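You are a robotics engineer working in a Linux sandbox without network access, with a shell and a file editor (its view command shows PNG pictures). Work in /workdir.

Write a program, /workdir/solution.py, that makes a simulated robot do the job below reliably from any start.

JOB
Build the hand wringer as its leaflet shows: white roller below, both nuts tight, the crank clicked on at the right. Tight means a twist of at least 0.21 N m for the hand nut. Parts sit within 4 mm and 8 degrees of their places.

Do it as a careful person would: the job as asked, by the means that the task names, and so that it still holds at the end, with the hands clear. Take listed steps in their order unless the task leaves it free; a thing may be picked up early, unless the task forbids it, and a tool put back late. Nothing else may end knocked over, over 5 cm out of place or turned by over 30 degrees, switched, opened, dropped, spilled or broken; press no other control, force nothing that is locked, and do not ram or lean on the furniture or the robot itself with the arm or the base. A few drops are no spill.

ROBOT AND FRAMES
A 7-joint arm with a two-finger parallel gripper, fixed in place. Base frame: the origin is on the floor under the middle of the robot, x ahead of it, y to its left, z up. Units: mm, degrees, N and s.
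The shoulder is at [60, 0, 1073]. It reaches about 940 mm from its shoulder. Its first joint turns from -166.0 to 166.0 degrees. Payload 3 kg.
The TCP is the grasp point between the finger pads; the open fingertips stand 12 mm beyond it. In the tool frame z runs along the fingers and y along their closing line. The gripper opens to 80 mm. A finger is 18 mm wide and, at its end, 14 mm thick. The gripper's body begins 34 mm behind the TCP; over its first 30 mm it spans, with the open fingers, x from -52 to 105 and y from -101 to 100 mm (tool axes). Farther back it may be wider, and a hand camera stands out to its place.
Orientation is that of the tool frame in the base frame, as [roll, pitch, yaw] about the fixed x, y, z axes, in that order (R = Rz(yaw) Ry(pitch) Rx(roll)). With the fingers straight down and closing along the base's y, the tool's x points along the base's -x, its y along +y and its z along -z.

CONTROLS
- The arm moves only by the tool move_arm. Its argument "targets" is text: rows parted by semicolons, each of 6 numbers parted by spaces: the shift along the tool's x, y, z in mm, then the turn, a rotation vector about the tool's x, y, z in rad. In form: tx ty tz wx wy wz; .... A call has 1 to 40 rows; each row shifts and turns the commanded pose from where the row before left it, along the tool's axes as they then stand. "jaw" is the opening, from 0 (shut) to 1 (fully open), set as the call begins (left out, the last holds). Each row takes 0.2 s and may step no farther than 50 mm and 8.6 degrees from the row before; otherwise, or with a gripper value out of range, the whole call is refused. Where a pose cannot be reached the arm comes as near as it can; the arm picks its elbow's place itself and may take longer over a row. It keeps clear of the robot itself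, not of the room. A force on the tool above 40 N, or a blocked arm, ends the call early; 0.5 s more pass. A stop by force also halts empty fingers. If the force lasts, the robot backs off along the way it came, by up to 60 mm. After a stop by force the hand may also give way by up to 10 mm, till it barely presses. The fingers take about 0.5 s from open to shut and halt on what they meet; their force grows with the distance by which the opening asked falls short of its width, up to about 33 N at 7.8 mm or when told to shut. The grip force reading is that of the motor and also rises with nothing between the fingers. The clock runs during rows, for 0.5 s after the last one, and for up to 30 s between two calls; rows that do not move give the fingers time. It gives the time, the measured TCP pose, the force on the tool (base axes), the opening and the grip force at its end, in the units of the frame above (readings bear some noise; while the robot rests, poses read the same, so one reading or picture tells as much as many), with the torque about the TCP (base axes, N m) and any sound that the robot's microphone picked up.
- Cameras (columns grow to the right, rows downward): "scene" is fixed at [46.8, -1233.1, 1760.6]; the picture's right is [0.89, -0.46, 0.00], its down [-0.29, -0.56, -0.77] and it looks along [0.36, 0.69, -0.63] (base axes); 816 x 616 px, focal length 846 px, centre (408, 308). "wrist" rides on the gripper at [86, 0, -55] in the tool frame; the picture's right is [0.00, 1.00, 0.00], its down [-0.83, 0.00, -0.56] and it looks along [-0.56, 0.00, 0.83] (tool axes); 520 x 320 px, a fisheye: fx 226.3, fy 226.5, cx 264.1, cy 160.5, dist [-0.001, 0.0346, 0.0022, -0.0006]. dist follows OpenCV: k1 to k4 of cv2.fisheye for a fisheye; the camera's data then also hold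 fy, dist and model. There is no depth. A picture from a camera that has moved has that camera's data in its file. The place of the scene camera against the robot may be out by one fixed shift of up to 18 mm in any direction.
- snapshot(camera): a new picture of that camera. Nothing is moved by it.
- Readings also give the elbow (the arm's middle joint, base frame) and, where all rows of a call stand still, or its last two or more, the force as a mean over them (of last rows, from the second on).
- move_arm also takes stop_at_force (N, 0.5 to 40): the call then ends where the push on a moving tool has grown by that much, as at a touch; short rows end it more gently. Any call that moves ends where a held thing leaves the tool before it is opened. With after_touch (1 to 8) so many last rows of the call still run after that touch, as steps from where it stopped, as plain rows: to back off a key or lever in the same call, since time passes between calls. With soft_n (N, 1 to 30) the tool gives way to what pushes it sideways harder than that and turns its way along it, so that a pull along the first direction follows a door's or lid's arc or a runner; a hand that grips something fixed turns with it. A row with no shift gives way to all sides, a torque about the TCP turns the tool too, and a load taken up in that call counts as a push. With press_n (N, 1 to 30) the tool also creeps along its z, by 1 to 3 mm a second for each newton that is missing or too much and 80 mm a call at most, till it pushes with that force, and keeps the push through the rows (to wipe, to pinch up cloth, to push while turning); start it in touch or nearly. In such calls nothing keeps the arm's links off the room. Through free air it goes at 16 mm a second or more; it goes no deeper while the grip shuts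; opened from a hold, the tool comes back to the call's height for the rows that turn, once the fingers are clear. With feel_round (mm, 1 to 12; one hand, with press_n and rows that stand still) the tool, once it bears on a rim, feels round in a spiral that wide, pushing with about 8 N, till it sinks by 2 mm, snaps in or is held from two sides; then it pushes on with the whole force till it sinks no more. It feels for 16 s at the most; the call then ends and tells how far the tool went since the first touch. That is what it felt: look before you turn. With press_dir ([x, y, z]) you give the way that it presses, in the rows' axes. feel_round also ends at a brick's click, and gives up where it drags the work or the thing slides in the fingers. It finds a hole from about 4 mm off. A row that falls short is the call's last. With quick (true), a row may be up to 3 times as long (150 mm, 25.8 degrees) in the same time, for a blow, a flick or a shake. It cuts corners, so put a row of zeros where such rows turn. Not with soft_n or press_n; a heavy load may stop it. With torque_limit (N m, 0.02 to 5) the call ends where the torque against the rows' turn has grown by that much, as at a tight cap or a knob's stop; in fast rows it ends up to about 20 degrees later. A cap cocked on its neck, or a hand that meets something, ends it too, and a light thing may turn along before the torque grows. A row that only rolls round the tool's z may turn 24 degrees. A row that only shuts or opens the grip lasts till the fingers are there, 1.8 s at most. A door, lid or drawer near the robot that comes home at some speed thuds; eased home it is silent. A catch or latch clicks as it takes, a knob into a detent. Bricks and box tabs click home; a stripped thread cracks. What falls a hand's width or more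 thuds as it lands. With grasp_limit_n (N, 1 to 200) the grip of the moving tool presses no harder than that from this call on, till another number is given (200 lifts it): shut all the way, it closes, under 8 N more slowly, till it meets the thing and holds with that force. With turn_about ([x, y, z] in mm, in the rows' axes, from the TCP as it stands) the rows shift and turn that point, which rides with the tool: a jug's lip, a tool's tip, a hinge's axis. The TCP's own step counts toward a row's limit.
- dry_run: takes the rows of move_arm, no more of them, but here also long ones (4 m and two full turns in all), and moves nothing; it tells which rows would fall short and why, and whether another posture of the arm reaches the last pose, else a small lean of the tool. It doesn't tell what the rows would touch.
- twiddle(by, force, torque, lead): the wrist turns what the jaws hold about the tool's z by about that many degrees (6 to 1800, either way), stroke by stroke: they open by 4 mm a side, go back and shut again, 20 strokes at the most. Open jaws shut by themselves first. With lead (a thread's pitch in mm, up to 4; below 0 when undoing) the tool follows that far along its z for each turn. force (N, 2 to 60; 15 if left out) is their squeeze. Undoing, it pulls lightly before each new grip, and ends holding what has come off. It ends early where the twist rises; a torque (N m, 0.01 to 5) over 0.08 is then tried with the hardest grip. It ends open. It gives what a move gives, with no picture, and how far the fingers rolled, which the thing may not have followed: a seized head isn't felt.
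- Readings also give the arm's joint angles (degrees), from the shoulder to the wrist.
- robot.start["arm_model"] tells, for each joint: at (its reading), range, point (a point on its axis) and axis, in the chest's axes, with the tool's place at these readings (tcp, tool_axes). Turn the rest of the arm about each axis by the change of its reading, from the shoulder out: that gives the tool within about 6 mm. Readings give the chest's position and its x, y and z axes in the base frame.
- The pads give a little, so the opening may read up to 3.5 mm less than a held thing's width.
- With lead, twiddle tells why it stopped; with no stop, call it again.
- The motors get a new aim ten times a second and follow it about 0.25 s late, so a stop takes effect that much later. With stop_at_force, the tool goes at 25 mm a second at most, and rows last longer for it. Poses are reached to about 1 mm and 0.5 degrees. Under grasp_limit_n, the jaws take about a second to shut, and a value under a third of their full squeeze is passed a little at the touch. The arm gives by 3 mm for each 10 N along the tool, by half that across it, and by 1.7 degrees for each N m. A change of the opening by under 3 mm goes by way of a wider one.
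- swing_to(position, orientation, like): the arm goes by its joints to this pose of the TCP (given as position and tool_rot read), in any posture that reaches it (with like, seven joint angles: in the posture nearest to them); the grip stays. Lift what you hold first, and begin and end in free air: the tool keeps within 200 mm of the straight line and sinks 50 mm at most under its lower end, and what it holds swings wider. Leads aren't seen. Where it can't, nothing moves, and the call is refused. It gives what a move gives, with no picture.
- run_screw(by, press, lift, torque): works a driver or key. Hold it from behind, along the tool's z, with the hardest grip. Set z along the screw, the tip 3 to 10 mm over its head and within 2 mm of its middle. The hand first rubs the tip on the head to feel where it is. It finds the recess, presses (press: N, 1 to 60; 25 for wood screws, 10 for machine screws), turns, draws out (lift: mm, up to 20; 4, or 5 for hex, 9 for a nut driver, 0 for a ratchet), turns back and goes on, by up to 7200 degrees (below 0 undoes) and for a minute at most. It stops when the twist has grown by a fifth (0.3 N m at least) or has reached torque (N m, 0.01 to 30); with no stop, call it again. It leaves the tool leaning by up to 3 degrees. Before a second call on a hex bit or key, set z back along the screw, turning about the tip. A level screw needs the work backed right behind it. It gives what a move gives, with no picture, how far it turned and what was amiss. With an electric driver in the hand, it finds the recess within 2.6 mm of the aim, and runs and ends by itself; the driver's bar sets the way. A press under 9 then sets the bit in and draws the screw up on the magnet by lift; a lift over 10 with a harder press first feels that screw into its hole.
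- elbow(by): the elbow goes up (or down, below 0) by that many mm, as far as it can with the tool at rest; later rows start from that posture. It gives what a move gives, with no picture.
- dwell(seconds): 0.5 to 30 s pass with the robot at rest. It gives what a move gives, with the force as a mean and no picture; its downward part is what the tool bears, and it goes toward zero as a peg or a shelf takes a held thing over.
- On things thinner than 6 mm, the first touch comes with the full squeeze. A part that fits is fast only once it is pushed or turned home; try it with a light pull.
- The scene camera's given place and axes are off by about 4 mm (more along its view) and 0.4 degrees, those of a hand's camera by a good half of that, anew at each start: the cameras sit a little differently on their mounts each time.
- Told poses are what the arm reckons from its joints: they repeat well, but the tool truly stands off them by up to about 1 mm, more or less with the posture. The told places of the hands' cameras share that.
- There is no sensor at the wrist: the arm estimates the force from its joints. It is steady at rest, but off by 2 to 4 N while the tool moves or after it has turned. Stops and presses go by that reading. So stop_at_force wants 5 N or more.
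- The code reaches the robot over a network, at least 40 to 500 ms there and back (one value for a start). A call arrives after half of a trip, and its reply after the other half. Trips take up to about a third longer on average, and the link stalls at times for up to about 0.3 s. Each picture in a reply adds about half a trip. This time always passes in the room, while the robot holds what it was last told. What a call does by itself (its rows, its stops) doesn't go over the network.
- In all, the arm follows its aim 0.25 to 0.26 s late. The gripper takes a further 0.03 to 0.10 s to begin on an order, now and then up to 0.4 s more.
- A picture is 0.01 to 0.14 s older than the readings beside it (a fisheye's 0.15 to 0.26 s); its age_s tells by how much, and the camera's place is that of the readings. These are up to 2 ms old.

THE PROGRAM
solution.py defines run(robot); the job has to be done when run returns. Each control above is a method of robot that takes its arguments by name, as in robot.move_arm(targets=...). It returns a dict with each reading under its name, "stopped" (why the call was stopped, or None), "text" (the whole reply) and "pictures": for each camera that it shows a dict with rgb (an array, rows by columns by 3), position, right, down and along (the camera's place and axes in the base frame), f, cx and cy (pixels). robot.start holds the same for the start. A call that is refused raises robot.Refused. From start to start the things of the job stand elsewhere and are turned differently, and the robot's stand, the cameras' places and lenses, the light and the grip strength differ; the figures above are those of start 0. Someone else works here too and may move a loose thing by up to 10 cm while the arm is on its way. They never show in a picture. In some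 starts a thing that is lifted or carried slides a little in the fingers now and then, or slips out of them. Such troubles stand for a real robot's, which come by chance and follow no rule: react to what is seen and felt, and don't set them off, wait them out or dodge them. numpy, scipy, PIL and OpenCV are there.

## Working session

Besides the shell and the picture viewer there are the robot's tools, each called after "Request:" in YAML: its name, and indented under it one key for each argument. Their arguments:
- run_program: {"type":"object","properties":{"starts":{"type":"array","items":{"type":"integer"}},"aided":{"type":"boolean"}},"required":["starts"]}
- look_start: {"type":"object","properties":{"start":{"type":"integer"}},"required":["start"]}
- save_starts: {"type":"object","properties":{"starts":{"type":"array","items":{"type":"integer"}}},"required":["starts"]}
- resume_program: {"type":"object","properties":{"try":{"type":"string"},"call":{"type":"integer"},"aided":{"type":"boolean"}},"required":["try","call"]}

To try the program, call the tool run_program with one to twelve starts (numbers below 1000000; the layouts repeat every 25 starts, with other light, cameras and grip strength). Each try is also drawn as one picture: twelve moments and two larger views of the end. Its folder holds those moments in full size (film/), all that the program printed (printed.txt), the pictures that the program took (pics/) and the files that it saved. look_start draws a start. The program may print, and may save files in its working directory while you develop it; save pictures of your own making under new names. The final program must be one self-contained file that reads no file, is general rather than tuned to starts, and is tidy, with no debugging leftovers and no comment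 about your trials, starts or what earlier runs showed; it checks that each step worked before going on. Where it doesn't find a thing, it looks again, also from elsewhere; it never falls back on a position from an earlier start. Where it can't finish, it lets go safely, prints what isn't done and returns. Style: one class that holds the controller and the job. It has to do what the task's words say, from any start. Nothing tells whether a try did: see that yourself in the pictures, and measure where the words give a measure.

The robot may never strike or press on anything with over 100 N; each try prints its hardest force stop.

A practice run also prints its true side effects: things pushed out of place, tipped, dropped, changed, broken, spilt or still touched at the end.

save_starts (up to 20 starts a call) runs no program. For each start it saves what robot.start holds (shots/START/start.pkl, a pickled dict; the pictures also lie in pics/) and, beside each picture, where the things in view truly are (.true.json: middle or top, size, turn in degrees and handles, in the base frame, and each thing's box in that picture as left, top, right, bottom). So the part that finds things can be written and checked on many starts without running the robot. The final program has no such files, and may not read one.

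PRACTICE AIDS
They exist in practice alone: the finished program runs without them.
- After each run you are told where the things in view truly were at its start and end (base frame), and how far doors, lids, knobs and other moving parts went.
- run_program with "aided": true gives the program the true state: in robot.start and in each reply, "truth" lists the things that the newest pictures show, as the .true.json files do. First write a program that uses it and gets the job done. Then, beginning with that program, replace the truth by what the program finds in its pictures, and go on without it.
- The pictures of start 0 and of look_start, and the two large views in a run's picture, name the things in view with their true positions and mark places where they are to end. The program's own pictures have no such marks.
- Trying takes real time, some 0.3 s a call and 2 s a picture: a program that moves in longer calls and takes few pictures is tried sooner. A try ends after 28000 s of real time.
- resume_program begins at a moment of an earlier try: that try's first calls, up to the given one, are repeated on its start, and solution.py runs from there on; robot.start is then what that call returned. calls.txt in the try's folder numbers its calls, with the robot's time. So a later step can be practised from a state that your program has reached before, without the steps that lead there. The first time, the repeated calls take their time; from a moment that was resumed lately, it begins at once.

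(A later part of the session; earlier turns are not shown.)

```bash
cd /workdir && python3 -c "
import json,pickle
import numpy as np
for s in range(25):
  for c in ['scene','wrist']:
    t=json.load(open(f'shots/{s}/pics/000_{c}.true.json'))['things']
    for x in t:
        if 'wringer' in x['name']: print(s,c,x)
names=set()
for s in range(25):
  for c in ['scene','wrist']:
    t=json.load(open(f'shots/{s}/pics/000_{c}.true.json'))
    names|={(x['name'],tuple(x.keys())) for x in t['things']}
    names|={tuple(t.keys())}
print(names)
"
```

```text
3 scene {'name': 'wringer frame', 'centre': [584.0, 170.0, 835.0], 'size': [290.0, 130.0, 187.0], 'yaw': -90.0, 'tilt': 0, 'foot_top_z': [742.0, 929.0], 'box': [322, 79, 496, 292]}
3 wrist {'name': 'wringer frame', 'centre': [584.0, 170.0, 835.0], 'size': [290.0, 130.0, 187.0], 'yaw': -90.0, 'tilt': 0, 'foot_top_z': [742.0, 929.0], 'box': [255, 56, 461, 160]}
4 scene {'name': 'wringer board', 'centre': [551.0, 296.0, 747.0], 'size': [880.0, 330.0, 35.0], 'yaw': -45.0, 'tilt': 0, 'foot_top_z': [730.0, 765.0], 'box': [308, 155, 657, 607]}
4 wrist {'name': 'wringer board', 'centre': [551.0, 296.0, 747.0], 'size': [880.0, 330.0, 35.0], 'yaw': -45.0, 'tilt': 0, 'foot_top_z': [730.0, 765.0], 'box': [109, 4, 419, 276]}
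5 scene {'name': 'wringer frame', 'centre': [330.0, 584.0, 835.0], 'size': [290.0, 130.0, 187.0], 'yaw': 0.0, 'tilt': 0, 'foot_top_z': [742.0, 929.0], 'box': [330, 213, 490, 381]}
5 wrist {'name': 'wringer frame', 'centre': [330.0, 584.0, 835.0], 'size': [290.0, 130.0, 187.0], 'yaw': 0.0, 'tilt': 0, 'foot_top_z': [742.0, 929.0], 'box': [265, 113, 352, 300]}
6 scene {'name': 'wringer board', 'centre': [270.0, -499.0, 747.0], 'size': [880.0, 330.0, 35.0], 'yaw': 180.0, 'tilt': 0, 'foot_top_z': [730.0, 765.0], 'box': [118, 150, 672, 596]}
6 wrist {'name': 'wringer board', 'centre': [270.0, -499.0, 747.0], 'size': [880.0, 330.0, 35.0], 'yaw': 180.0, 'tilt': 0, 'foot_top_z': [730.0, 765.0], 'box': [38, -110, 336, 244]}
8 scene {'name': 'wringer board', 'centre': [480.0, 367.0, 747.0], 'size': [880.0, 330.0, 35.0], 'yaw': -45.0, 'tilt': 0, 'foot_top_z': [730.0, 765.0], 'box': [162, 200, 672, 545]}
8 wrist {'name': 'wringer board', 'centre': [480.0, 367.0, 747.0], 'size': [880.0, 330.0, 35.0], 'yaw': -45.0, 'tilt': 0, 'foot_top_z': [730.0, 765.0], 'box': [122, -49, 442, 242]}
9 scene {'name': 'wringer frame', 'centre': [533.0, -222.0, 835.0], 'size': [290.0, 130.0, 187.0], 'yaw': -135.0, 'tilt': 0, 'foot_top_z': [742.0, 929.0], 'box': [287, 174, 491, 383]}
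9 wrist {'name': 'wringer frame', 'centre': [533.0, -222.0, 835.0], 'size': [290.0, 130.0, 187.0], 'yaw': -135.0, 'tilt': 0, 'foot_top_z': [742.0, 929.0], 'box': [130, 61, 311, 251]}
10 scene {'name': 'wringer board', 'centre': [445.0, 261.0, 747.0], 'size': [880.0, 330.0, 35.0], 'yaw': -45.0, 'tilt': 0, 'foot_top_z': [730.0, 765.0], 'box': [277, 160, 700, 574]}
10 wrist {'name': 'wringer board', 'centre': [445.0, 261.0, 747.0], 'size': [880.0, 330.0, 35.0], 'yaw': -45.0, 'tilt': 0, 'foot_top_z': [730.0, 765.0], 'box': [104, -21, 408, 265]}
11 scene {'name': 'wringer frame', 'centre': [534.0, 220.0, 835.0], 'size': [290.0, 130.0, 187.0], 'yaw': -90.0, 'tilt': 0, 'foot_top_z': [742.0, 929.0], 'box': [283, 139, 440, 353]}
11 wrist {'name': 'wringer frame', 'centre': [534.0, 220.0, 835.0], 'size': [290.0, 130.0, 187.0], 'yaw': -90.0, 'tilt': 0, 'foot_top_z': [742.0, 929.0], 'box': [284, 77, 489, 202]}
12 scene {'name': 'wringer frame', 'centre': [434.0, 392.0, 835.0], 'size': [290.0, 130.0, 187.0], 'yaw': -45.0, 'tilt': 0, 'foot_top_z': [742.0, 929.0], 'box': [314, 184, 492, 353]}
12 wrist {'name': 'wringer frame', 'centre': [434.0, 392.0, 835.0], 'size': [290.0, 130.0, 187.0], 'yaw': -45.0, 'tilt': 0, 'foot_top_z': [742.0, 929.0], 'box': [179, 150, 310, 299]}
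13 scene {'name': 'wringer frame', 'centre': [576.0, 321.0, 835.0], 'size': [290.0, 130.0, 187.0], 'yaw': -45.0, 'tilt': 0, 'foot_top_z': [742.0, 929.0], 'box': [314, 172, 460, 345]}
13 wrist {'name': 'wringer frame', 'centre': [576.0, 321.0, 835.0], 'size': [290.0, 130.0, 187.0], 'yaw': -45.0, 'tilt': 0, 'foot_top_z': [742.0, 929.0], 'box': [206, 108, 347, 271]}
14 scene {'name': 'wringer board', 'centre': [445.0, 402.0, 747.0], 'size': [880.0, 330.0, 35.0], 'yaw': -45.0, 'tilt': 0, 'foot_top_z': [730.0, 765.0], 'box': [179, 220, 661, 514]}
14 wrist {'name': 'wringer board', 'centre': [445.0, 402.0, 747.0], 'size': [880.0, 330.0, 35.0], 'yaw': -45.0, 'tilt': 0, 'foot_top_z': [730.0, 765.0], 'box': [140, -17, 462, 276]}
15 scene {'name': 'wringer board', 'centre': [586.0, 190.0, 747.0], 'size': [880.0, 330.0, 35.0], 'yaw': -45.0, 'tilt': 0, 'foot_top_z': [730.0, 765.0], 'box': [297, 153, 665, 537]}
15 wrist {'name': 'wringer board', 'centre': [586.0, 190.0, 747.0], 'size': [880.0, 330.0, 35.0], 'yaw': -45.0, 'tilt': 0, 'foot_top_z': [730.0, 765.0], 'box': [123, -85, 470, 249]}
20 scene {'name': 'wringer board', 'centre': [599.0, -180.0, 747.0], 'size': [880.0, 330.0, 35.0], 'yaw': -90.0, 'tilt': 0, 'foot_top_z': [730.0, 765.0], 'box': [219, 152, 654, 565]}
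20 wrist {'name': 'wringer board', 'centre': [599.0, -180.0, 747.0], 'size': [880.0, 330.0, 35.0], 'yaw': -90.0, 'tilt': 0, 'foot_top_z': [730.0, 765.0], 'box': [-7, 54, 392, 210]}
21 scene {'name': 'wringer frame', 'centre': [576.0, 392.0, 835.0], 'size': [290.0, 130.0, 187.0], 'yaw': -45.0, 'tilt': 0, 'foot_top_z': [742.0, 929.0], 'box': [282, 157, 448, 329]}
21 wrist {'name': 'wringer frame', 'centre': [576.0, 392.0, 835.0], 'size': [290.0, 130.0, 187.0], 'yaw': -45.0, 'tilt': 0, 'foot_top_z': [742.0, 929.0], 'box': [218, 90, 378, 272]}
22 scene {'name': 'wringer board', 'centre': [551.0, 367.0, 747.0], 'size': [880.0, 330.0, 35.0], 'yaw': -45.0, 'tilt': 0, 'foot_top_z': [730.0, 765.0], 'box': [139, 171, 598, 616]}
22 wrist {'name': 'wringer board', 'centre': [551.0, 367.0, 747.0], 'size': [880.0, 330.0, 35.0], 'yaw': -45.0, 'tilt': 0, 'foot_top_z': [730.0, 765.0], 'box': [113, -54, 441, 255]}
24 scene {'name': 'wringer frame', 'centre': [576.0, 250.0, 835.0], 'size': [290.0, 130.0, 187.0], 'yaw': -45.0, 'tilt': 0, 'foot_top_z': [742.0, 929.0], 'box': [305, 172, 467, 373]}
24 wrist {'name': 'wringer frame', 'centre': [576.0, 250.0, 835.0], 'size': [290.0, 130.0, 187.0], 'yaw': -45.0, 'tilt': 0, 'foot_top_z': [742.0, 929.0], 'box': [148, 174, 279, 320]}
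{('wringer board', ('name', 'centre', 'size', 'yaw', 'tilt', 'foot_top_z', 'box')), ('hand nut', ('name', 'centre', 'size', 'yaw', 'tilt', 'foot_top_z')), ('pressure pad', ('name', 'centre', 'size', 'yaw', 'tilt', 'foot_top_z', 'box')), ('drive roller', ('name', 'centre', 'size', 'yaw', 'tilt', 'foot_top_z', 'box')), ('time_s', 'things'), ('crank', ('name', 'centre', 'size', 'yaw', 'tilt', 'foot_top_z', 'box')), ('buffer', ('name', 'centre', 'size', 'yaw', 'tilt', 'foot_top_z', 'box')), ('pressure pad', ('name', 'centre', 'size', 'yaw', 'tilt', 'foot_top_z')), ('top beam', ('name', 'centre', 'size', 'yaw', 'tilt', 'foot_top_z', 'box')), ('bearing block', ('name', 'centre', 'size', 'yaw', 'tilt', 'foot_top_z', 'box')), ('crank', ('name', 'centre', 'size', 'yaw', 'tilt', 'foot_top_z')), ('top roller', ('name', 'centre', 'size', 'yaw', 'tilt', 'foot_top_z', 'box')), ('top beam', ('name', 'centre', 'size', 'yaw', 'tilt', 'foot_top_z')), ('drain pan', ('name', 'centre', 'size', 'yaw', 'tilt', 'foot_top_z', 'box')), ('wringer frame', ('name', 'centre', 'size', 'yaw', 'tilt', 'foot_top_z', 'box')), ('bearing block', ('name', 'centre', 'size', 'yaw', 'tilt', 'foot_top_z')), ('hand nut', ('name', 'centre', 'size', 'yaw', 'tilt', 'foot_top_z', 'box'))}
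```

Request:
look_start:
  start: 9

```text
time_s: 0.0
position: [414.8, -172.8, 1049.7]
tool_rot: [-180.0, 0.0, 180.0]
contact_force: [0.0, 0.0, 0.0]
ft_torque: [0.0, 0.0, 0.0]
width: 80.0
grip_force: 0.1
joint angles: [-13.9, -26.0, -11.6, 148.0, -6.0, 57.7, -21.1]
elbow: [-7.9, 0.0, 1392.1]
chest position: [-0.0, 0.0, 1072.9]
chest axes: [[1.0, -0.0002, 0.0], [0.0002, 1.0, 0.0], [0.0, 0.0, 1.0]]
pictures: runs/003_start9/pics/000_scene.png, runs/003_start9/pics/000_wrist.png
```

```bash
cd /workdir && python3 -c "
from PIL import Image
im=Image.open('shots/6/pics/000_scene.png').crop((120,20,440,320)).resize((1280,1200),Image.LANCZOS); im.save('v/leaf.png')
"
```

```text
(no output)
```

View /workdir/v/leaf.png

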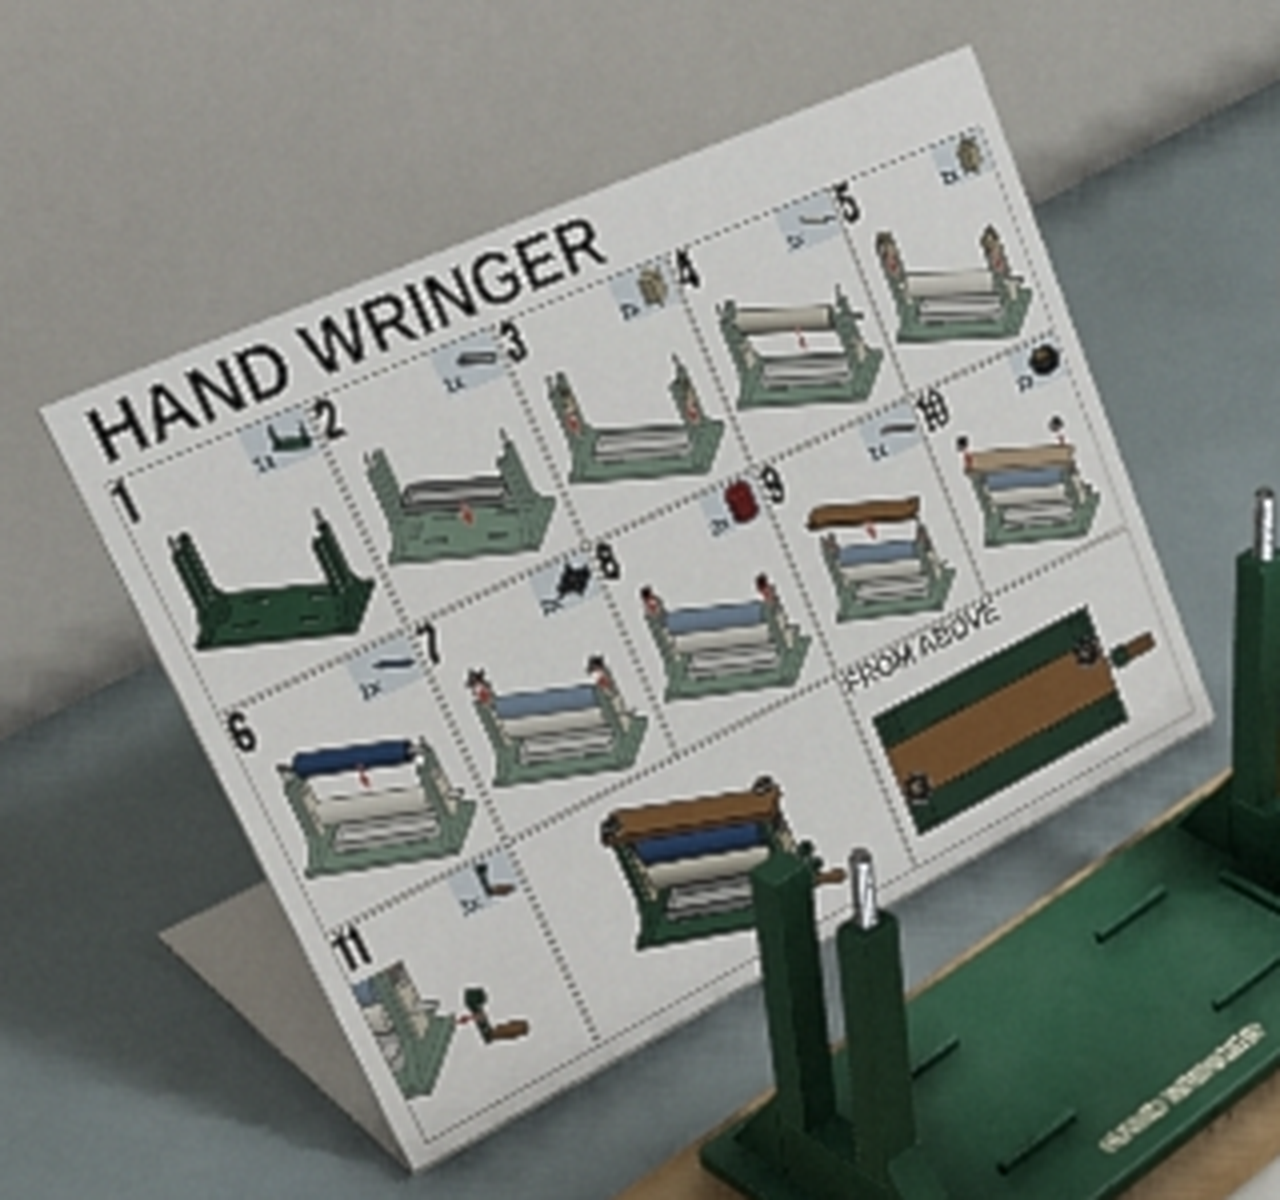

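```bash
mkdir -p /workdir/dev && cd /workdir && cat > dev/base.py <<'EOF'
import numpy as np, cv2, pickle, time, os
from scipy.spatial.transform import Rotation as Rot

def unit(v):
    v = np.asarray(v, float); return v / np.linalg.norm(v)
def rpy(a): return Rot.from_euler('xyz', a, degrees=True).as_matrix()
def rot(axis, deg): return Rot.from_rotvec(unit(axis) * np.radians(deg)).as_matrix()
def axes(z, x):
    z = unit(z); x = unit(np.asarray(x, float) - np.dot(x, z) * z); return np.column_stack([x, np.cross(z, x), z])
CAM_P = np.array([86., 0, -55]); CAM_R = np.column_stack([[0, 1, 0], [-.8266, 0, -.5628], [-.5628, 0, .8266]])

class X:
    def __init__(s, robot):
        s.r = robot; s.last = robot.start; s.p = np.array(s.last['position']); s.R = rpy(s.last['tool_rot']); s.shots = []
    def rows(s, p, R, step=45, ang=8):
        p = np.asarray(p, float)
        rv = Rot.from_matrix(s.R.T @ R).as_rotvec()
        n = max(1, int(np.ceil(max(np.linalg.norm(p - s.p) / step, np.degrees(np.linalg.norm(rv)) / ang))))
        out = []; Rc = s.R
        for i in range(n):
            out.append(np.r_[Rc.T @ (p - s.p) / n, rv / n]); Rc = Rc @ Rot.from_rotvec(rv / n).as_matrix()
        return out
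    def take(s, r):
        s.last = r; s.p = np.array(r['position']); s.R = rpy(r['tool_rot']); return r
    def go(s, p, R=None, step=45, show=False, **k):
        R = s.R if R is None else R
        rows = s.rows(p, R, step)
        r = s.take(s.r.move_arm(targets='; '.join(' '.join('%.5f' % v for v in w) for w in rows), **k))
        e = np.degrees(np.linalg.norm(Rot.from_matrix(s.R.T @ R).as_rotvec()))
        print('go t=%.1f' % r['time_s'], np.round(p, 1), 'err', np.round(s.p - p, 1), '%.2f' % e, 'F', r['contact_force'], 'w', r['width'], r['stopped'], r['joint angles'])
        if show: print(r['text'], list(r.keys()), list(r['pictures']))
        return r
    def snap(s, name, cam='wrist'):
        r = s.take(s.r.snapshot(camera=cam))
        s.shots.append(dict(name=name, pic=r['pictures'][cam], p=s.p, R=s.R, truth=r.get('truth'), width=r['width']))
        pickle.dump(s.shots, open('shots.pkl', 'wb'))
        return r
    def campose(s, target, along, dist, down):
        along = unit(along); d = unit(np.asarray(down, float) - np.dot(down, along) * along)
        Rc = np.column_stack([np.cross(d, along), d, along])
        R = Rc @ CAM_R.T
        R = Rot.from_matrix(R).as_matrix()
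        return np.asarray(target) - dist * along - R @ CAM_P, R
EOF
cat > dev/cam.py <<'EOF'
import numpy as np, cv2, pickle, json
def project(c, P):
    P=np.asarray(P,float); R=np.column_stack([c['right'],c['down'],c['along']])
    q=(P-np.asarray(c['position']))@R
    if c.get('model')=='fisheye':
        r=np.hypot(q[...,0],q[...,1])+1e-9; t=np.arctan2(r,q[...,2]); k=c['dist']
        td=t*(1+k[0]*t**2+k[1]*t**4+k[2]*t**6+k[3]*t**8)
        return np.stack([c['cx']+c['f']*td*q[...,0]/r, c['cy']+c['fy']*td*q[...,1]/r],-1)
    return np.stack([c['cx']+c['f']*q[...,0]/q[...,2], c['cy']+c['f']*q[...,1]/q[...,2]],-1)
def ray(c, uv):
    uv=np.asarray(uv,float); R=np.column_stack([c['right'],c['down'],c['along']])
    x=(uv[...,0]-c['cx'])/c['f']; y=(uv[...,1]-c['cy'])/c.get('fy',c['f'])
    if c.get('model')=='fisheye':
        td=np.hypot(x,y)+1e-9; k=c['dist']; ts=np.linspace(0,1.6,2000)
        t=np.interp(td,ts*(1+k[0]*ts**2+k[1]*ts**4+k[2]*ts**6+k[3]*ts**8),ts)
        d=np.stack([np.sin(t)*x/td,np.sin(t)*y/td,np.cos(t)],-1)
    else:
        d=np.stack([x,y,np.ones_like(x)],-1); d/=np.linalg.norm(d,axis=-1,keepdims=True)
    return d@R.T
def onz(c,uv,z):
    d=ray(c,uv); p=np.asarray(c['position']); return p+d*((z-p[2])/d[...,2])[...,None]
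def tri(rays):
    A=np.zeros((3,3));b=np.zeros(3)
    for p,d in rays:
        M=np.eye(3)-np.outer(d,d);A+=M;b+=M@p
    return np.linalg.solve(A,b)
def start(s): return pickle.load(open(f'/workdir/shots/{s}/start.pkl','rb'))
def truth(s): return json.load(open(f'/workdir/shots/{s}/pics/000_scene.true.json'))['things']
def workframe(s):
    t=truth(s%25); a=[x for x in t if x['name']=='top roller'][0]; y=np.radians(a['yaw']-90)
    R=np.array([[np.cos(y),-np.sin(y),0],[np.sin(y),np.cos(y),0],[0,0,1]])
    o=np.array(a['centre'])+R@[0,205,0]; o[2]=742
    return o,R
def plane_view(c,o,ex,ey,w,h,s,interp=cv2.INTER_CUBIC):
    u,v=np.meshgrid((np.arange(int(w*s))+.5)/s-w/2,(np.arange(int(h*s))+.5)/s-h/2)
    P=np.asarray(o)+u[...,None]*np.asarray(ex)+v[...,None]*np.asarray(ey)
    uv=(project(c,P)).astype(np.float32)
    return cv2.remap(c['rgb'],uv[...,0],uv[...,1],interp)
def zoom(c,P,w=80,px=480):
    d=np.asarray(P,float)-c['position']; d/=np.linalg.norm(d)
    ex=np.cross(c['down'],d); ex/=np.linalg.norm(ex); ey=np.cross(d,ex)
    return plane_view(c,P,ex,ey,w,w,px/w)
def zoomup(c,P,w=80,px=480):
    d=np.asarray(P,float)-c['position']; d/=np.linalg.norm(d)
    if abs(d[2])>0.97: return zoom(c,P,w,px)
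    ex=np.cross([0,0,-1],d); ex/=np.linalg.norm(ex); ey=np.cross(d,ex)
    return plane_view(c,P,ex,ey,w,w,px/w)
def sheet(ims,cols,path,gamma=1):
    h=max(i.shape[0] for i in ims);w=max(i.shape[1] for i in ims)
    rows=(len(ims)+cols-1)//cols; S=np.zeros((rows*h,cols*w,3),np.uint8)
    for k,i in enumerate(ims): S[k//cols*h:k//cols*h+i.shape[0],k%cols*w:k%cols*w+i.shape[1]]=i
    if gamma!=1: S=(255*(S/255.)**gamma).astype(np.uint8)
    cv2.imwrite(path,S[...,::-1])
EOF
cd dev && python3 -c "
from cam import *
np.set_printoptions(precision=0,suppress=True)
obs={0:[(493,133),(643,234),(557,383)],6:[(130,122),(362,31),(423,199)],9:[(187,136),(385,69),None],8:[(443,72),(611,170),(538,318)]}
for k in range(3):
    rs=[]
    for s,v in obs.items():
        if v[k] is None: continue
        c=start(s)['pictures']['scene'];o,R=workframe(s)
        rs.append((R.T@(c['position']-o),R.T@ray(c,v[k])))
    print(tri(rs))
for s in range(25):
    o,R=workframe(s); print(s,o,np.degrees(np.arctan2(R[1,0],R[0,0])).round(),'shoulder in W',R.T@(np.array([60,0,1073])-o), 'cam',R.T@(start(s)['pictures']['scene']['position']-o))
import collections
d=collections.defaultdict(list)
for s in range(25):
    o,R=workframe(s)
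    for x in truth(s):
        c=np.array(x['centre']); d[x['name']].append(np.r_[R.T@(c-o),np.hypot(c[0]-60,c[1])])
for k,v in d.items(): print(k,np.min(v,0),np.max(v,0))
"
```

```text
[-176.  251.  274.]
[218. 248. 265.]
[198. 128. -14.]
0 [ 634. -180.  742.] -90.0 shoulder in W [-180. -574.  331.] cam [1053. -587. 1019.]
1 [505. 321. 742.] -45.0 shoulder in W [ -88. -542.  331.] cam [ 646. -302.  930.]
2 [611. 286. 742.] -45.0 shoulder in W [-187. -592.  331.] cam [ 581. -471.  876.]
3 [584. 170. 742.] -90.0 shoulder in W [ 170. -524.  331.] cam [ 617. -450.  969.]
4 [611. 356. 742.] -45.0 shoulder in W [-138. -641.  331.] cam [ 682. -317.  793.]
5 [330. 584. 742.] 0.0 shoulder in W [-270. -584.  331.] cam [ 687. -701. 1245.]
6 [ 270. -584.  742.] -180.0 shoulder in W [ 210. -584.  331.] cam [-616. -580.  783.]
7 [540. 427. 742.] -45.0 shoulder in W [ -37. -641.  331.] cam [ 909. -911.  854.]
8 [540. 427. 742.] -45.0 shoulder in W [ -37. -641.  331.] cam [ 617. -888. 1110.]
9 [ 533. -222.  742.] -135.0 shoulder in W [ 177. -491.  331.] cam [-725. -703.  651.]
10 [505. 321. 742.] -45.0 shoulder in W [ -88. -542.  331.] cam [ 535. -520.  859.]
11 [534. 220. 742.] -90.0 shoulder in W [ 220. -474.  331.] cam [-721. -433.  834.]
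12 [434. 392. 742.] -45.0 shoulder in W [  13. -542.  331.] cam [ 437. -604.  972.]
13 [576. 321. 742.] -45.0 shoulder in W [-138. -592.  331.] cam [-957. -547.  982.]
14 [505. 462. 742.] -45.0 shoulder in W [  12. -641.  331.] cam [ 904. -941.  844.]
15 [646. 250. 742.] -45.0 shoulder in W [-238. -591.  331.] cam [1019. -528. 1013.]
16 [576. 392. 742.] -45.0 shoulder in W [ -88. -642.  331.] cam [ 729. -527. 1264.]
17 [682. 356. 742.] -45.0 shoulder in W [-188. -691.  331.] cam [-569. -329.  989.]
18 [505. 462. 742.] -45.0 shoulder in W [  12. -641.  331.] cam [ 404. -629. 1029.]
19 [540. 427. 742.] -45.0 shoulder in W [ -37. -641.  331.] cam [ 779. -639.  728.]
20 [ 684. -180.  742.] -90.0 shoulder in W [-180. -624.  331.] cam [ 540. -546. 1027.]
21 [576. 392. 742.] -45.0 shoulder in W [ -88. -642.  331.] cam [-876. -893.  864.]
22 [611. 427. 742.] -45.0 shoulder in W [ -88. -691.  331.] cam [-735. -411.  664.]
23 [505. 462. 742.] -45.0 shoulder in W [  12. -641.  331.] cam [1015. -681.  833.]
24 [576. 250. 742.] -45.0 shoulder in W [-188. -542.  331.] cam [ 762. -464.  887.]
drain pan [-415.  -52.    8.  577.] [-266.  104.   10.  853.]
bearing block [-484. -271.    0.  310.] [-175.  124.   20.  830.]
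pressure pad [-485. -269.    0.  309.] [-121.  115.   13.  821.]
buffer [-469. -277.   -2.  282.] [-49. 121.  10. 790.]
drive roller [  13. -130.   23.  397.] [  13. -129.   23.  596.]
top roller [  -0. -205.   23.  337.] [   0. -205.   23.  522.]
top beam [ 339. -205.   -5.  469.] [479.   9.   7. 868.]
hand nut [179. -71.   8. 467.] [374.  63.   8. 851.]
crank [ 223. -197.   29.  371.] [366. -18.  29. 741.]
wringer frame [  0.   0.  93. 523.] [  0.   0.  93. 648.]
wringer board [ -0. -85.   5. 465.] [  0. -85.   5. 613.]
```

```bash
cd /workdir && cat > dev/e1.py <<'EOF'
def run(robot):
    x = X(robot)
    T = robot.start['truth']; print(T if not isinstance(T, dict) else T.keys())
    things = T['things'] if isinstance(T, dict) and 'things' in T else T
    a = [t for t in things if t['name'] == 'top roller'][0]
    W = rot([0, 0, 1], a['yaw'] - 90); o = np.array(a['centre']) + W @ [0, 205, 0]; o[2] = 742
    def look(name, tgt, along, dist, down, via=None):
        p, R = x.campose(o + W @ np.array(tgt, float), W @ np.array(along, float), dist, W @ np.array(down, float))
        if via is not None:
            x.go([x.p[0], x.p[1], 742 + via]); x.go([p[0], p[1], 742 + via], R)
        x.go(p, R); x.snap(name)
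    r = x.go(x.p + [0, 0, 1], show=True)
    x.go(o + W @ [0, 0, 330], axes([0, 0, -1], W @ [0, -1, 0]))
    for X_ in (-130, -40, 50, 140):
        look('leafA', [X_, 218, 200], [0, .92, -.39], 130, [0, 0, 1])
    for X_ in (140, 50, -40, -130):
        look('leafB', [X_, 185, 120], [0, .65, -.75], 175, [0, 0, 1])
    look('leafC', [-160, 150, 40], [0, .4, -.9], 230, [0, 0, 1])
    look('leafC', [0, 160, 60], [0, .75, -.65], 150, [0, 0, 1], via=260)
    x.go([x.p[0], x.p[1], 742 + 280])
    look('frameTop', [0, 0, 0], [0, .3, -1], 340, [0, 1, 0])
    look('postL', [-125, 0, 160], [0, 0, -1], 150, [0, 1, 0])
    look('postL', [-125, 0, 160], [0, .56, -.83], 150, [0, 1, 0])
    look('postR', [125, 0, 160], [0, .56, -.83], 150, [0, 1, 0])
    look('postR', [125, 0, 160], [0, 0, -1], 150, [0, 1, 0])
    look('postRs', [125, 0, 100], [.75, 0, -.65], 190, [0, 0, 1], via=260)
    look('postLs', [-125, 0, 100], [-.75, 0, -.65], 190, [0, 0, 1], via=260)
    look('postLo', [-125, 0, 80], [.9, 0, -.3], 170, [0, 0, 1], via=260)
    look('postLf', [-125, 0, 80], [0, .9, -.3], 190, [0, 0, 1], via=260)
    look('shaftR', [150, -130, 25], [0, .6, -.8], 135, [0, 1, 0], via=260)
    look('shaftR', [150, -130, 25], [0, 0, -1], 135, [1, 0, 0], via=260)
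    look('shaftR', [160, -130, 25], [-.85, 0, -.5], 135, [0, 0, 1], via=260)
    x.go([x.p[0], x.p[1], 742 + 260])
    seen = set()
    for t in things:
        key = (t['name'], t['tilt'] > 45)
        if key in seen or t['name'] not in ('bearing block', 'pressure pad', 'buffer', 'hand nut', 'crank') or 0 < t['tilt'] < 45: continue
        seen.add(key)
        c = W.T @ (np.array(t['centre']) - o)
        d = unit(W.T @ np.array([t['centre'][0] - 60, t['centre'][1], 0]))
        look(t['name'], c, [0, 0, -1], 150, d, via=260)
        for an in (-50, 0, 50):
            e = rot([0, 0, 1], an) @ d
            look(t['name'], c, .7 * e + [0, 0, -.7], 135, e)
        x.shots[-1]['thing'] = x.shots[-2]['thing'] = x.shots[-3]['thing'] = x.shots[-4]['thing'] = t
    x.go([x.p[0], x.p[1], 742 + 300]); x.snap('end', 'scene')
EOF
cat dev/base.py dev/e1.py > solution.py
```

```text
(no output)
```

Request:
run_program:
  starts: [12]
  aided: true

```text
start 12: the program crashed; ended at 5 s after 4 calls; force stops 0; side effects: none; picture: runs/004_start12/film.png
truly, at the start (base frame, mm): drain pan middle [278.0, 665.0, 752.0], turned 69.0 degrees; bearing block middle [44.0, 401.0, 756.0], turned -64.0 degrees; bearing block middle [55.0, 665.0, 742.0], turned 57.0 degrees; bearing block middle [237.0, 460.0, 762.0], turned 95.0 degrees; bearing block middle [83.0, 494.0, 762.0], turned 78.0 degrees; pressure pad middle [11.0, 588.0, 755.0], turned -177.0 degrees; buffer middle [100.0, 349.0, 740.0], turned 59.0 degrees; pressure pad middle [112.0, 708.0, 751.0], turned 102.0 degrees; buffer middle [211.0, 238.0, 740.0], turned 51.0 degrees; drive roller middle [351.0, 291.0, 765.0], turned 45.0 degrees; top roller middle [289.0, 247.0, 765.0],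 turned 45.0 degrees; top beam middle [682.0, -10.0, 746.0], turned 53.0 degrees; hand nut middle [619.0, 286.0, 750.0], turned 160.0 degrees; hand nut middle [691.0, 217.0, 750.0], turned -170.0 degrees; crank middle [623.0, 139.0, 771.0], turned 20.0 degrees; wringer frame middle [434.0, 392.0, 835.0], turned -45.0 degrees
truly, at the end (base frame, mm): drain pan middle [278.0, 665.0, 752.0], turned 69.0 degrees; bearing block middle [44.0, 401.0, 756.0], turned -64.0 degrees; bearing block middle [55.0, 665.0, 742.0], turned 57.0 degrees; bearing block middle [237.0, 460.0, 762.0], turned 95.0 degrees; bearing block middle [83.0, 494.0, 762.0], turned 78.0 degrees; pressure pad middle [11.0, 588.0, 755.0], turned -177.0 degrees; buffer middle [100.0, 349.0, 740.0], turned 59.0 degrees; pressure pad middle [112.0, 708.0, 751.0], turned 102.0 degrees; buffer middle [211.0, 238.0, 740.0], turned 51.0 degrees; drive roller middle [351.0, 291.0, 765.0], turned 45.0 degrees; top roller middle [289.0, 247.0, 765.0], turned 45.0 degrees; top beam middle [682.0, -10.0, 746.0], turned 53.0 degrees; hand nut middle [619.0, 286.0, 750.0], turned 160.0 degrees; hand nut middle [691.0, 217.0, 750.0], turned -170.0 degrees; crank middle [623.0, 139.0, 771.0], turned 20.0 degrees; wringer leaflet middle [626.0, 491.0, 863.0], turned -48.0 degrees
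 beam', 'centre': [682.0, -10.0, 746.0], 'size': [290.0, 58.0, 14.0], 'yaw': 53.0, 'tilt': 10, 'foot_top_z': [730.0, 761.0]}, {'name': 'hand nut', 'centre': [619.0, 286.0, 750.0], 'size': [33.0, 33.0, 17.0], 'yaw': 160.0, 'tilt': 0, 'foot_top_z': [742.0, 759.0]}, {'name': 'hand nut', 'centre': [691.0, 217.0, 750.0], 'size': [33.0, 33.0, 17.0], 'yaw': -170.0, 'tilt': 0, 'foot_top_z': [742.0, 759.0]}, {'name': 'crank', 'centre': [623.0, 139.0, 771.0], 'size': [76.0, 22.0, 58.0], 'yaw': 20.0, 'tilt': 0, 'foot_top_z': [742.0, 800.0]}, {'name': 'wringer frame', 'centre': [434.0, 392.0, 835.0], 'size': [290.0, 130.0, 187.0], 'yaw': -45.0, 'tilt': 0, 'foot_top_z': [742.0, 929.0]}]
go t=0.8 [ 158.2  442.  1048.3] err [ 0.2 -0.1 -0.2] 0.00 F [0.3, 1.0, 0.3] w 79.9 None [77.3, -14.7, 0.2, 138.4, 0.1, 56.3, 77.4]
time_s: 0.8
position: [158.4, 441.9, 1048.1]
tool_rot: [180.0, 0.0, -180.0]
contact_force: [0.3, 1.0, 0.3]
ft_torque: [-0.04, 0.06, -0.03]
width: 79.9
grip_force: 0.1
joint angles: [77.3, -14.7, 0.2, 138.4, 0.1, 56.3, 77.4]
elbow: [60.0, -0.1, 1399.8]
joints allow a turn about the tool's z of: [40.0, -330.0]
chest position: [-0.0, -0.2, 1073.0]
chest axes: [[1.0, 0.0, 0.0], [0.0, 1.0, 0.0], [0.0, 0.0, 1.0]] ['stopped', 'text', 'time_s', 'position', 'tool_rot', 'contact_force', 'ft_torque', 'width', 'grip_force', 'joint angles', 'elbow', "joints allow a turn about the tool's z of", 'chest position', 'chest axes', 'truth', 'pictures'] []
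go t=2.8 [ 434.  392. 1072.] err [ 0.1 -0.6  0. ] 0.45 F [0.5, 0.0, 3.4] w 79.9 None [64.4, -0.9, -18.0, 119.4, -0.4, 61.7, 1.1]
go t=4.6 [483.7 625.6 993.1] err [1.2 0.6 1.9] 0.62 F [0.7, -1.6, 2.9] w 79.9 None [72.0, 30.4, -17.5, 101.0, 1.9, 17.8, 13.1]
Traceback (most recent call last):
  File "solution.py", line 58, in run
    look('leafA', [X_, 218, 200], [0, .92, -.39], 130, [0, 0, 1])
    ~~~~^^^^^^^^^^^^^^^^^^^^^^^^^^^^^^^^^^^^^^^^^^^^^^^^^^^^^^^^^
  File "solution.py", line 54, in look
    x.go(p, R); x.snap(name)
                ~~~~~~^^^^^^
  File "solution.py", line 34, in snap
    r = s.take(s.r.snapshot(camera=cam))
  File "solution.py", line 24, in take
    s.last = r; s.p = np.array(r['position']); s.R = rpy(r['tool_rot']); return r
                               ~^^^^^^^^^^^^
KeyError: 'position'
```

```bash
cd /workdir && sed -i "s/r = s.take(s.r.snapshot(camera=cam))/s.take(s.r.dwell(seconds=0.5)); r = s.r.snapshot(camera=cam)/; s/width=r\['width'\]))/width=s.last['width'], text=r['text']))/" dev/base.py && sed -i "s/; print(T if not.*//; s/, show=True//" dev/e1.py && cat dev/base.py dev/e1.py > solution.py
```

```text
(no output)
```

Request:
run_program:
  starts: [12]
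  aided: true

```text
start 12: the program ran to its end; ended at 202 s after 173 calls; force stops 5, the hardest at 48 N; side effects: wr frame was pushed out of place; wr frame is still touched; picture: runs/005_start12/film.png
truly, at the start (base frame, mm): drain pan middle [278.0, 665.0, 752.0], turned 69.0 degrees; bearing block middle [44.0, 401.0, 756.0], turned -64.0 degrees; bearing block middle [55.0, 665.0, 742.0], turned 57.0 degrees; bearing block middle [237.0, 460.0, 762.0], turned 95.0 degrees; bearing block middle [83.0, 494.0, 762.0], turned 78.0 degrees; pressure pad middle [11.0, 588.0, 755.0], turned -177.0 degrees; buffer middle [100.0, 349.0, 740.0], turned 59.0 degrees; pressure pad middle [112.0, 708.0, 751.0], turned 102.0 degrees; buffer middle [211.0, 238.0, 740.0], turned 51.0 degrees; drive roller middle [351.0, 291.0, 765.0], turned 45.0 degrees; top roller middle [289.0, 247.0, 765.0], turned 45.0 degrees; top beam middle [682.0, -10.0, 746.0], turned 53.0 degrees; hand nut middle [619.0, 286.0, 750.0], turned 160.0 degrees; hand nut middle [691.0, 217.0, 750.0], turned -170.0 degrees; crank middle [623.0, 139.0, 771.0], turned 20.0 degrees; wringer frame middle [434.0, 392.0, 835.0], turned -45.0 degrees
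truly, at the end (base frame, mm): drain pan middle [288.0, 657.0, 752.0], turned 69.0 degrees; bearing block middle [246.0, 452.0, 762.0], turned 95.0 degrees; buffer middle [100.0, 349.0, 740.0], turned 59.0 degrees; buffer middle [211.0, 238.0, 740.0], turned 51.0 degrees; drive roller middle [361.0, 281.0, 765.0], turned 45.0 degrees; top roller middle [299.0, 238.0, 765.0], turned 45.0 degrees; top beam middle [689.0, -17.0, 746.0], turned 51.0 degrees; hand nut middle [638.0, 276.0, 750.0], turned 178.0 degrees; hand nut middle [700.0, 208.0, 750.0], turned -170.0 degrees; crank middle [633.0, 130.0, 771.0], turned 20.0 degrees; wringer frame middle [470.0, 310.0, 835.0], turned -39.0 degrees; wringer board middle [384.0, 323.0, 747.0], turned -45.0 degrees; wringer leaflet middle [626.0, 491.0, 863.0], turned -48.0 degrees
6] 0.51 F [2.9, -0.9, 7.5] w 79.9 None [62.7, 24.7, 19.9, 131.9, -9.2, 59.8, 6.7]
go t=167.6 [ 99.4 348.6 797.5] err [-1.1  0.8 -0.4] 0.57 F [1.0, -0.3, 2.1] w 79.9 None [102.7, 11.1, -26.9, 160.6, -64.2, 2.8, 107.4]
go t=170.9 [ 99.9 348.3 797.5] err [0.2 0.4 0.7] 0.32 F [1.0, -0.9, 5.1] w 79.9 None [97.1, 16.1, -28.9, 154.3, -95.6, -10.1, 82.9]
go t=174.2 [100.5 348.5 797.5] err [ 0.2 -0.3  0. ] 0.39 F [2.2, -0.6, 3.9] w 79.9 None [85.1, 21.8, -19.3, 144.0, -121.5, -20.0, 57.4]
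go t=177.9 [ 100.9  348.1 1002. ] err [ -0.6  -0.3 -83.7] 0.31 F [2.5, -0.8, 4.4] w 79.9 None [71.0, 5.0, 3.3, 137.3, -163.1, -32.8, 106.9]
go t=178.7 [ 654.7  304.3 1002. ] err [-550.5   43.1  -84.3] 112.33 F [1.3, -1.9, 4.4] w 79.9 None [70.7, 5.1, 3.0, 137.4, -163.0, -32.7, 106.9]
go t=179.5 [654.7 304.3 806.1] err [-541.2   41.   108.1] 110.75 F [1.2, 0.1, 6.0] w 79.9 None [69.9, 5.7, 2.3, 137.2, -163.0, -32.7, 107.0]
go t=183.6 [618.3 286.3 807.5] err [-253.1   27.4   52.1] 77.07 F [-0.7, 0.3, 2.9] w 79.9 None [85.9, 28.9, -53.3, 128.5, -127.2, -32.9, 119.2]
go t=185.7 [618.4 285.7 807.5] err [-222.4   22.6   43.9] 23.75 F [0.4, 1.1, 2.0] w 79.9 None [78.9, 31.2, -49.7, 125.3, -125.4, -33.1, 118.4]
go t=187.9 [618.8 285.3 807.5] err [-219.8   23.    43.2] 25.82 F [-0.7, -0.7, 1.5] w 79.9 stopped in row 2: the force on the tool passed its limit at 40 N (the readings are from after the stop); the commanded pose is now the measured one [77.7, 31.2, -48.6, 124.7, -126.0, -32.9, 118.3]
go t=189.9 [ 399.1  308.3 1002. ] err [  -0.2   -1.4 -143.4] 0.50 F [1.2, 1.1, 2.4] w 79.9 None [78.3, 30.0, -49.5, 125.2, -126.6, -33.1, 118.5]
go t=190.8 [ 662.   148.6 1002. ] err [-261.7  156.5 -142.5] 59.11 F [0.1, 0.4, 4.0] w 79.9 None [78.1, 29.9, -49.6, 125.2, -126.7, -33.2, 118.3]
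go t=191.6 [662.  148.6 827.1] err [-259.   154.5   30.3] 58.83 F [0.3, -0.1, 3.6] w 79.9 None [77.4, 30.2, -49.4, 125.2, -126.3, -33.1, 117.9]
go t=193.7 [622.4 139.4 828.5] err [-206.7  152.    25.6] 82.18 F [0.9, 1.6, 3.8] w 79.9 None [75.7, 30.8, -49.9, 125.4, -124.3, -32.7, 119.0]
go t=195.9 [622.3 138.8 828.5] err [-173.2  126.1   20.1] 26.97 F [0.4, 1.2, 2.2] w 79.9 None [70.1, 32.9, -49.8, 124.1, -121.4, -33.1, 117.2]
go t=198.4 [622.7 138.4 828.5] err [-100.5   73.3   11.7] 12.08 F [-8.9, 10.7, 8.1] w 79.9 None [35.7, 33.4, -20.9, 109.2, -145.9, -31.9, 118.9]
go t=200.5 [ 522.3  211.7 1042. ] err [  -0.9   -1.3 -197.1] 0.25 F [-6.7, 10.1, -2.3] w 79.9 None [35.8, 32.8, -21.2, 109.6, -145.9, -32.3, 118.8]
```

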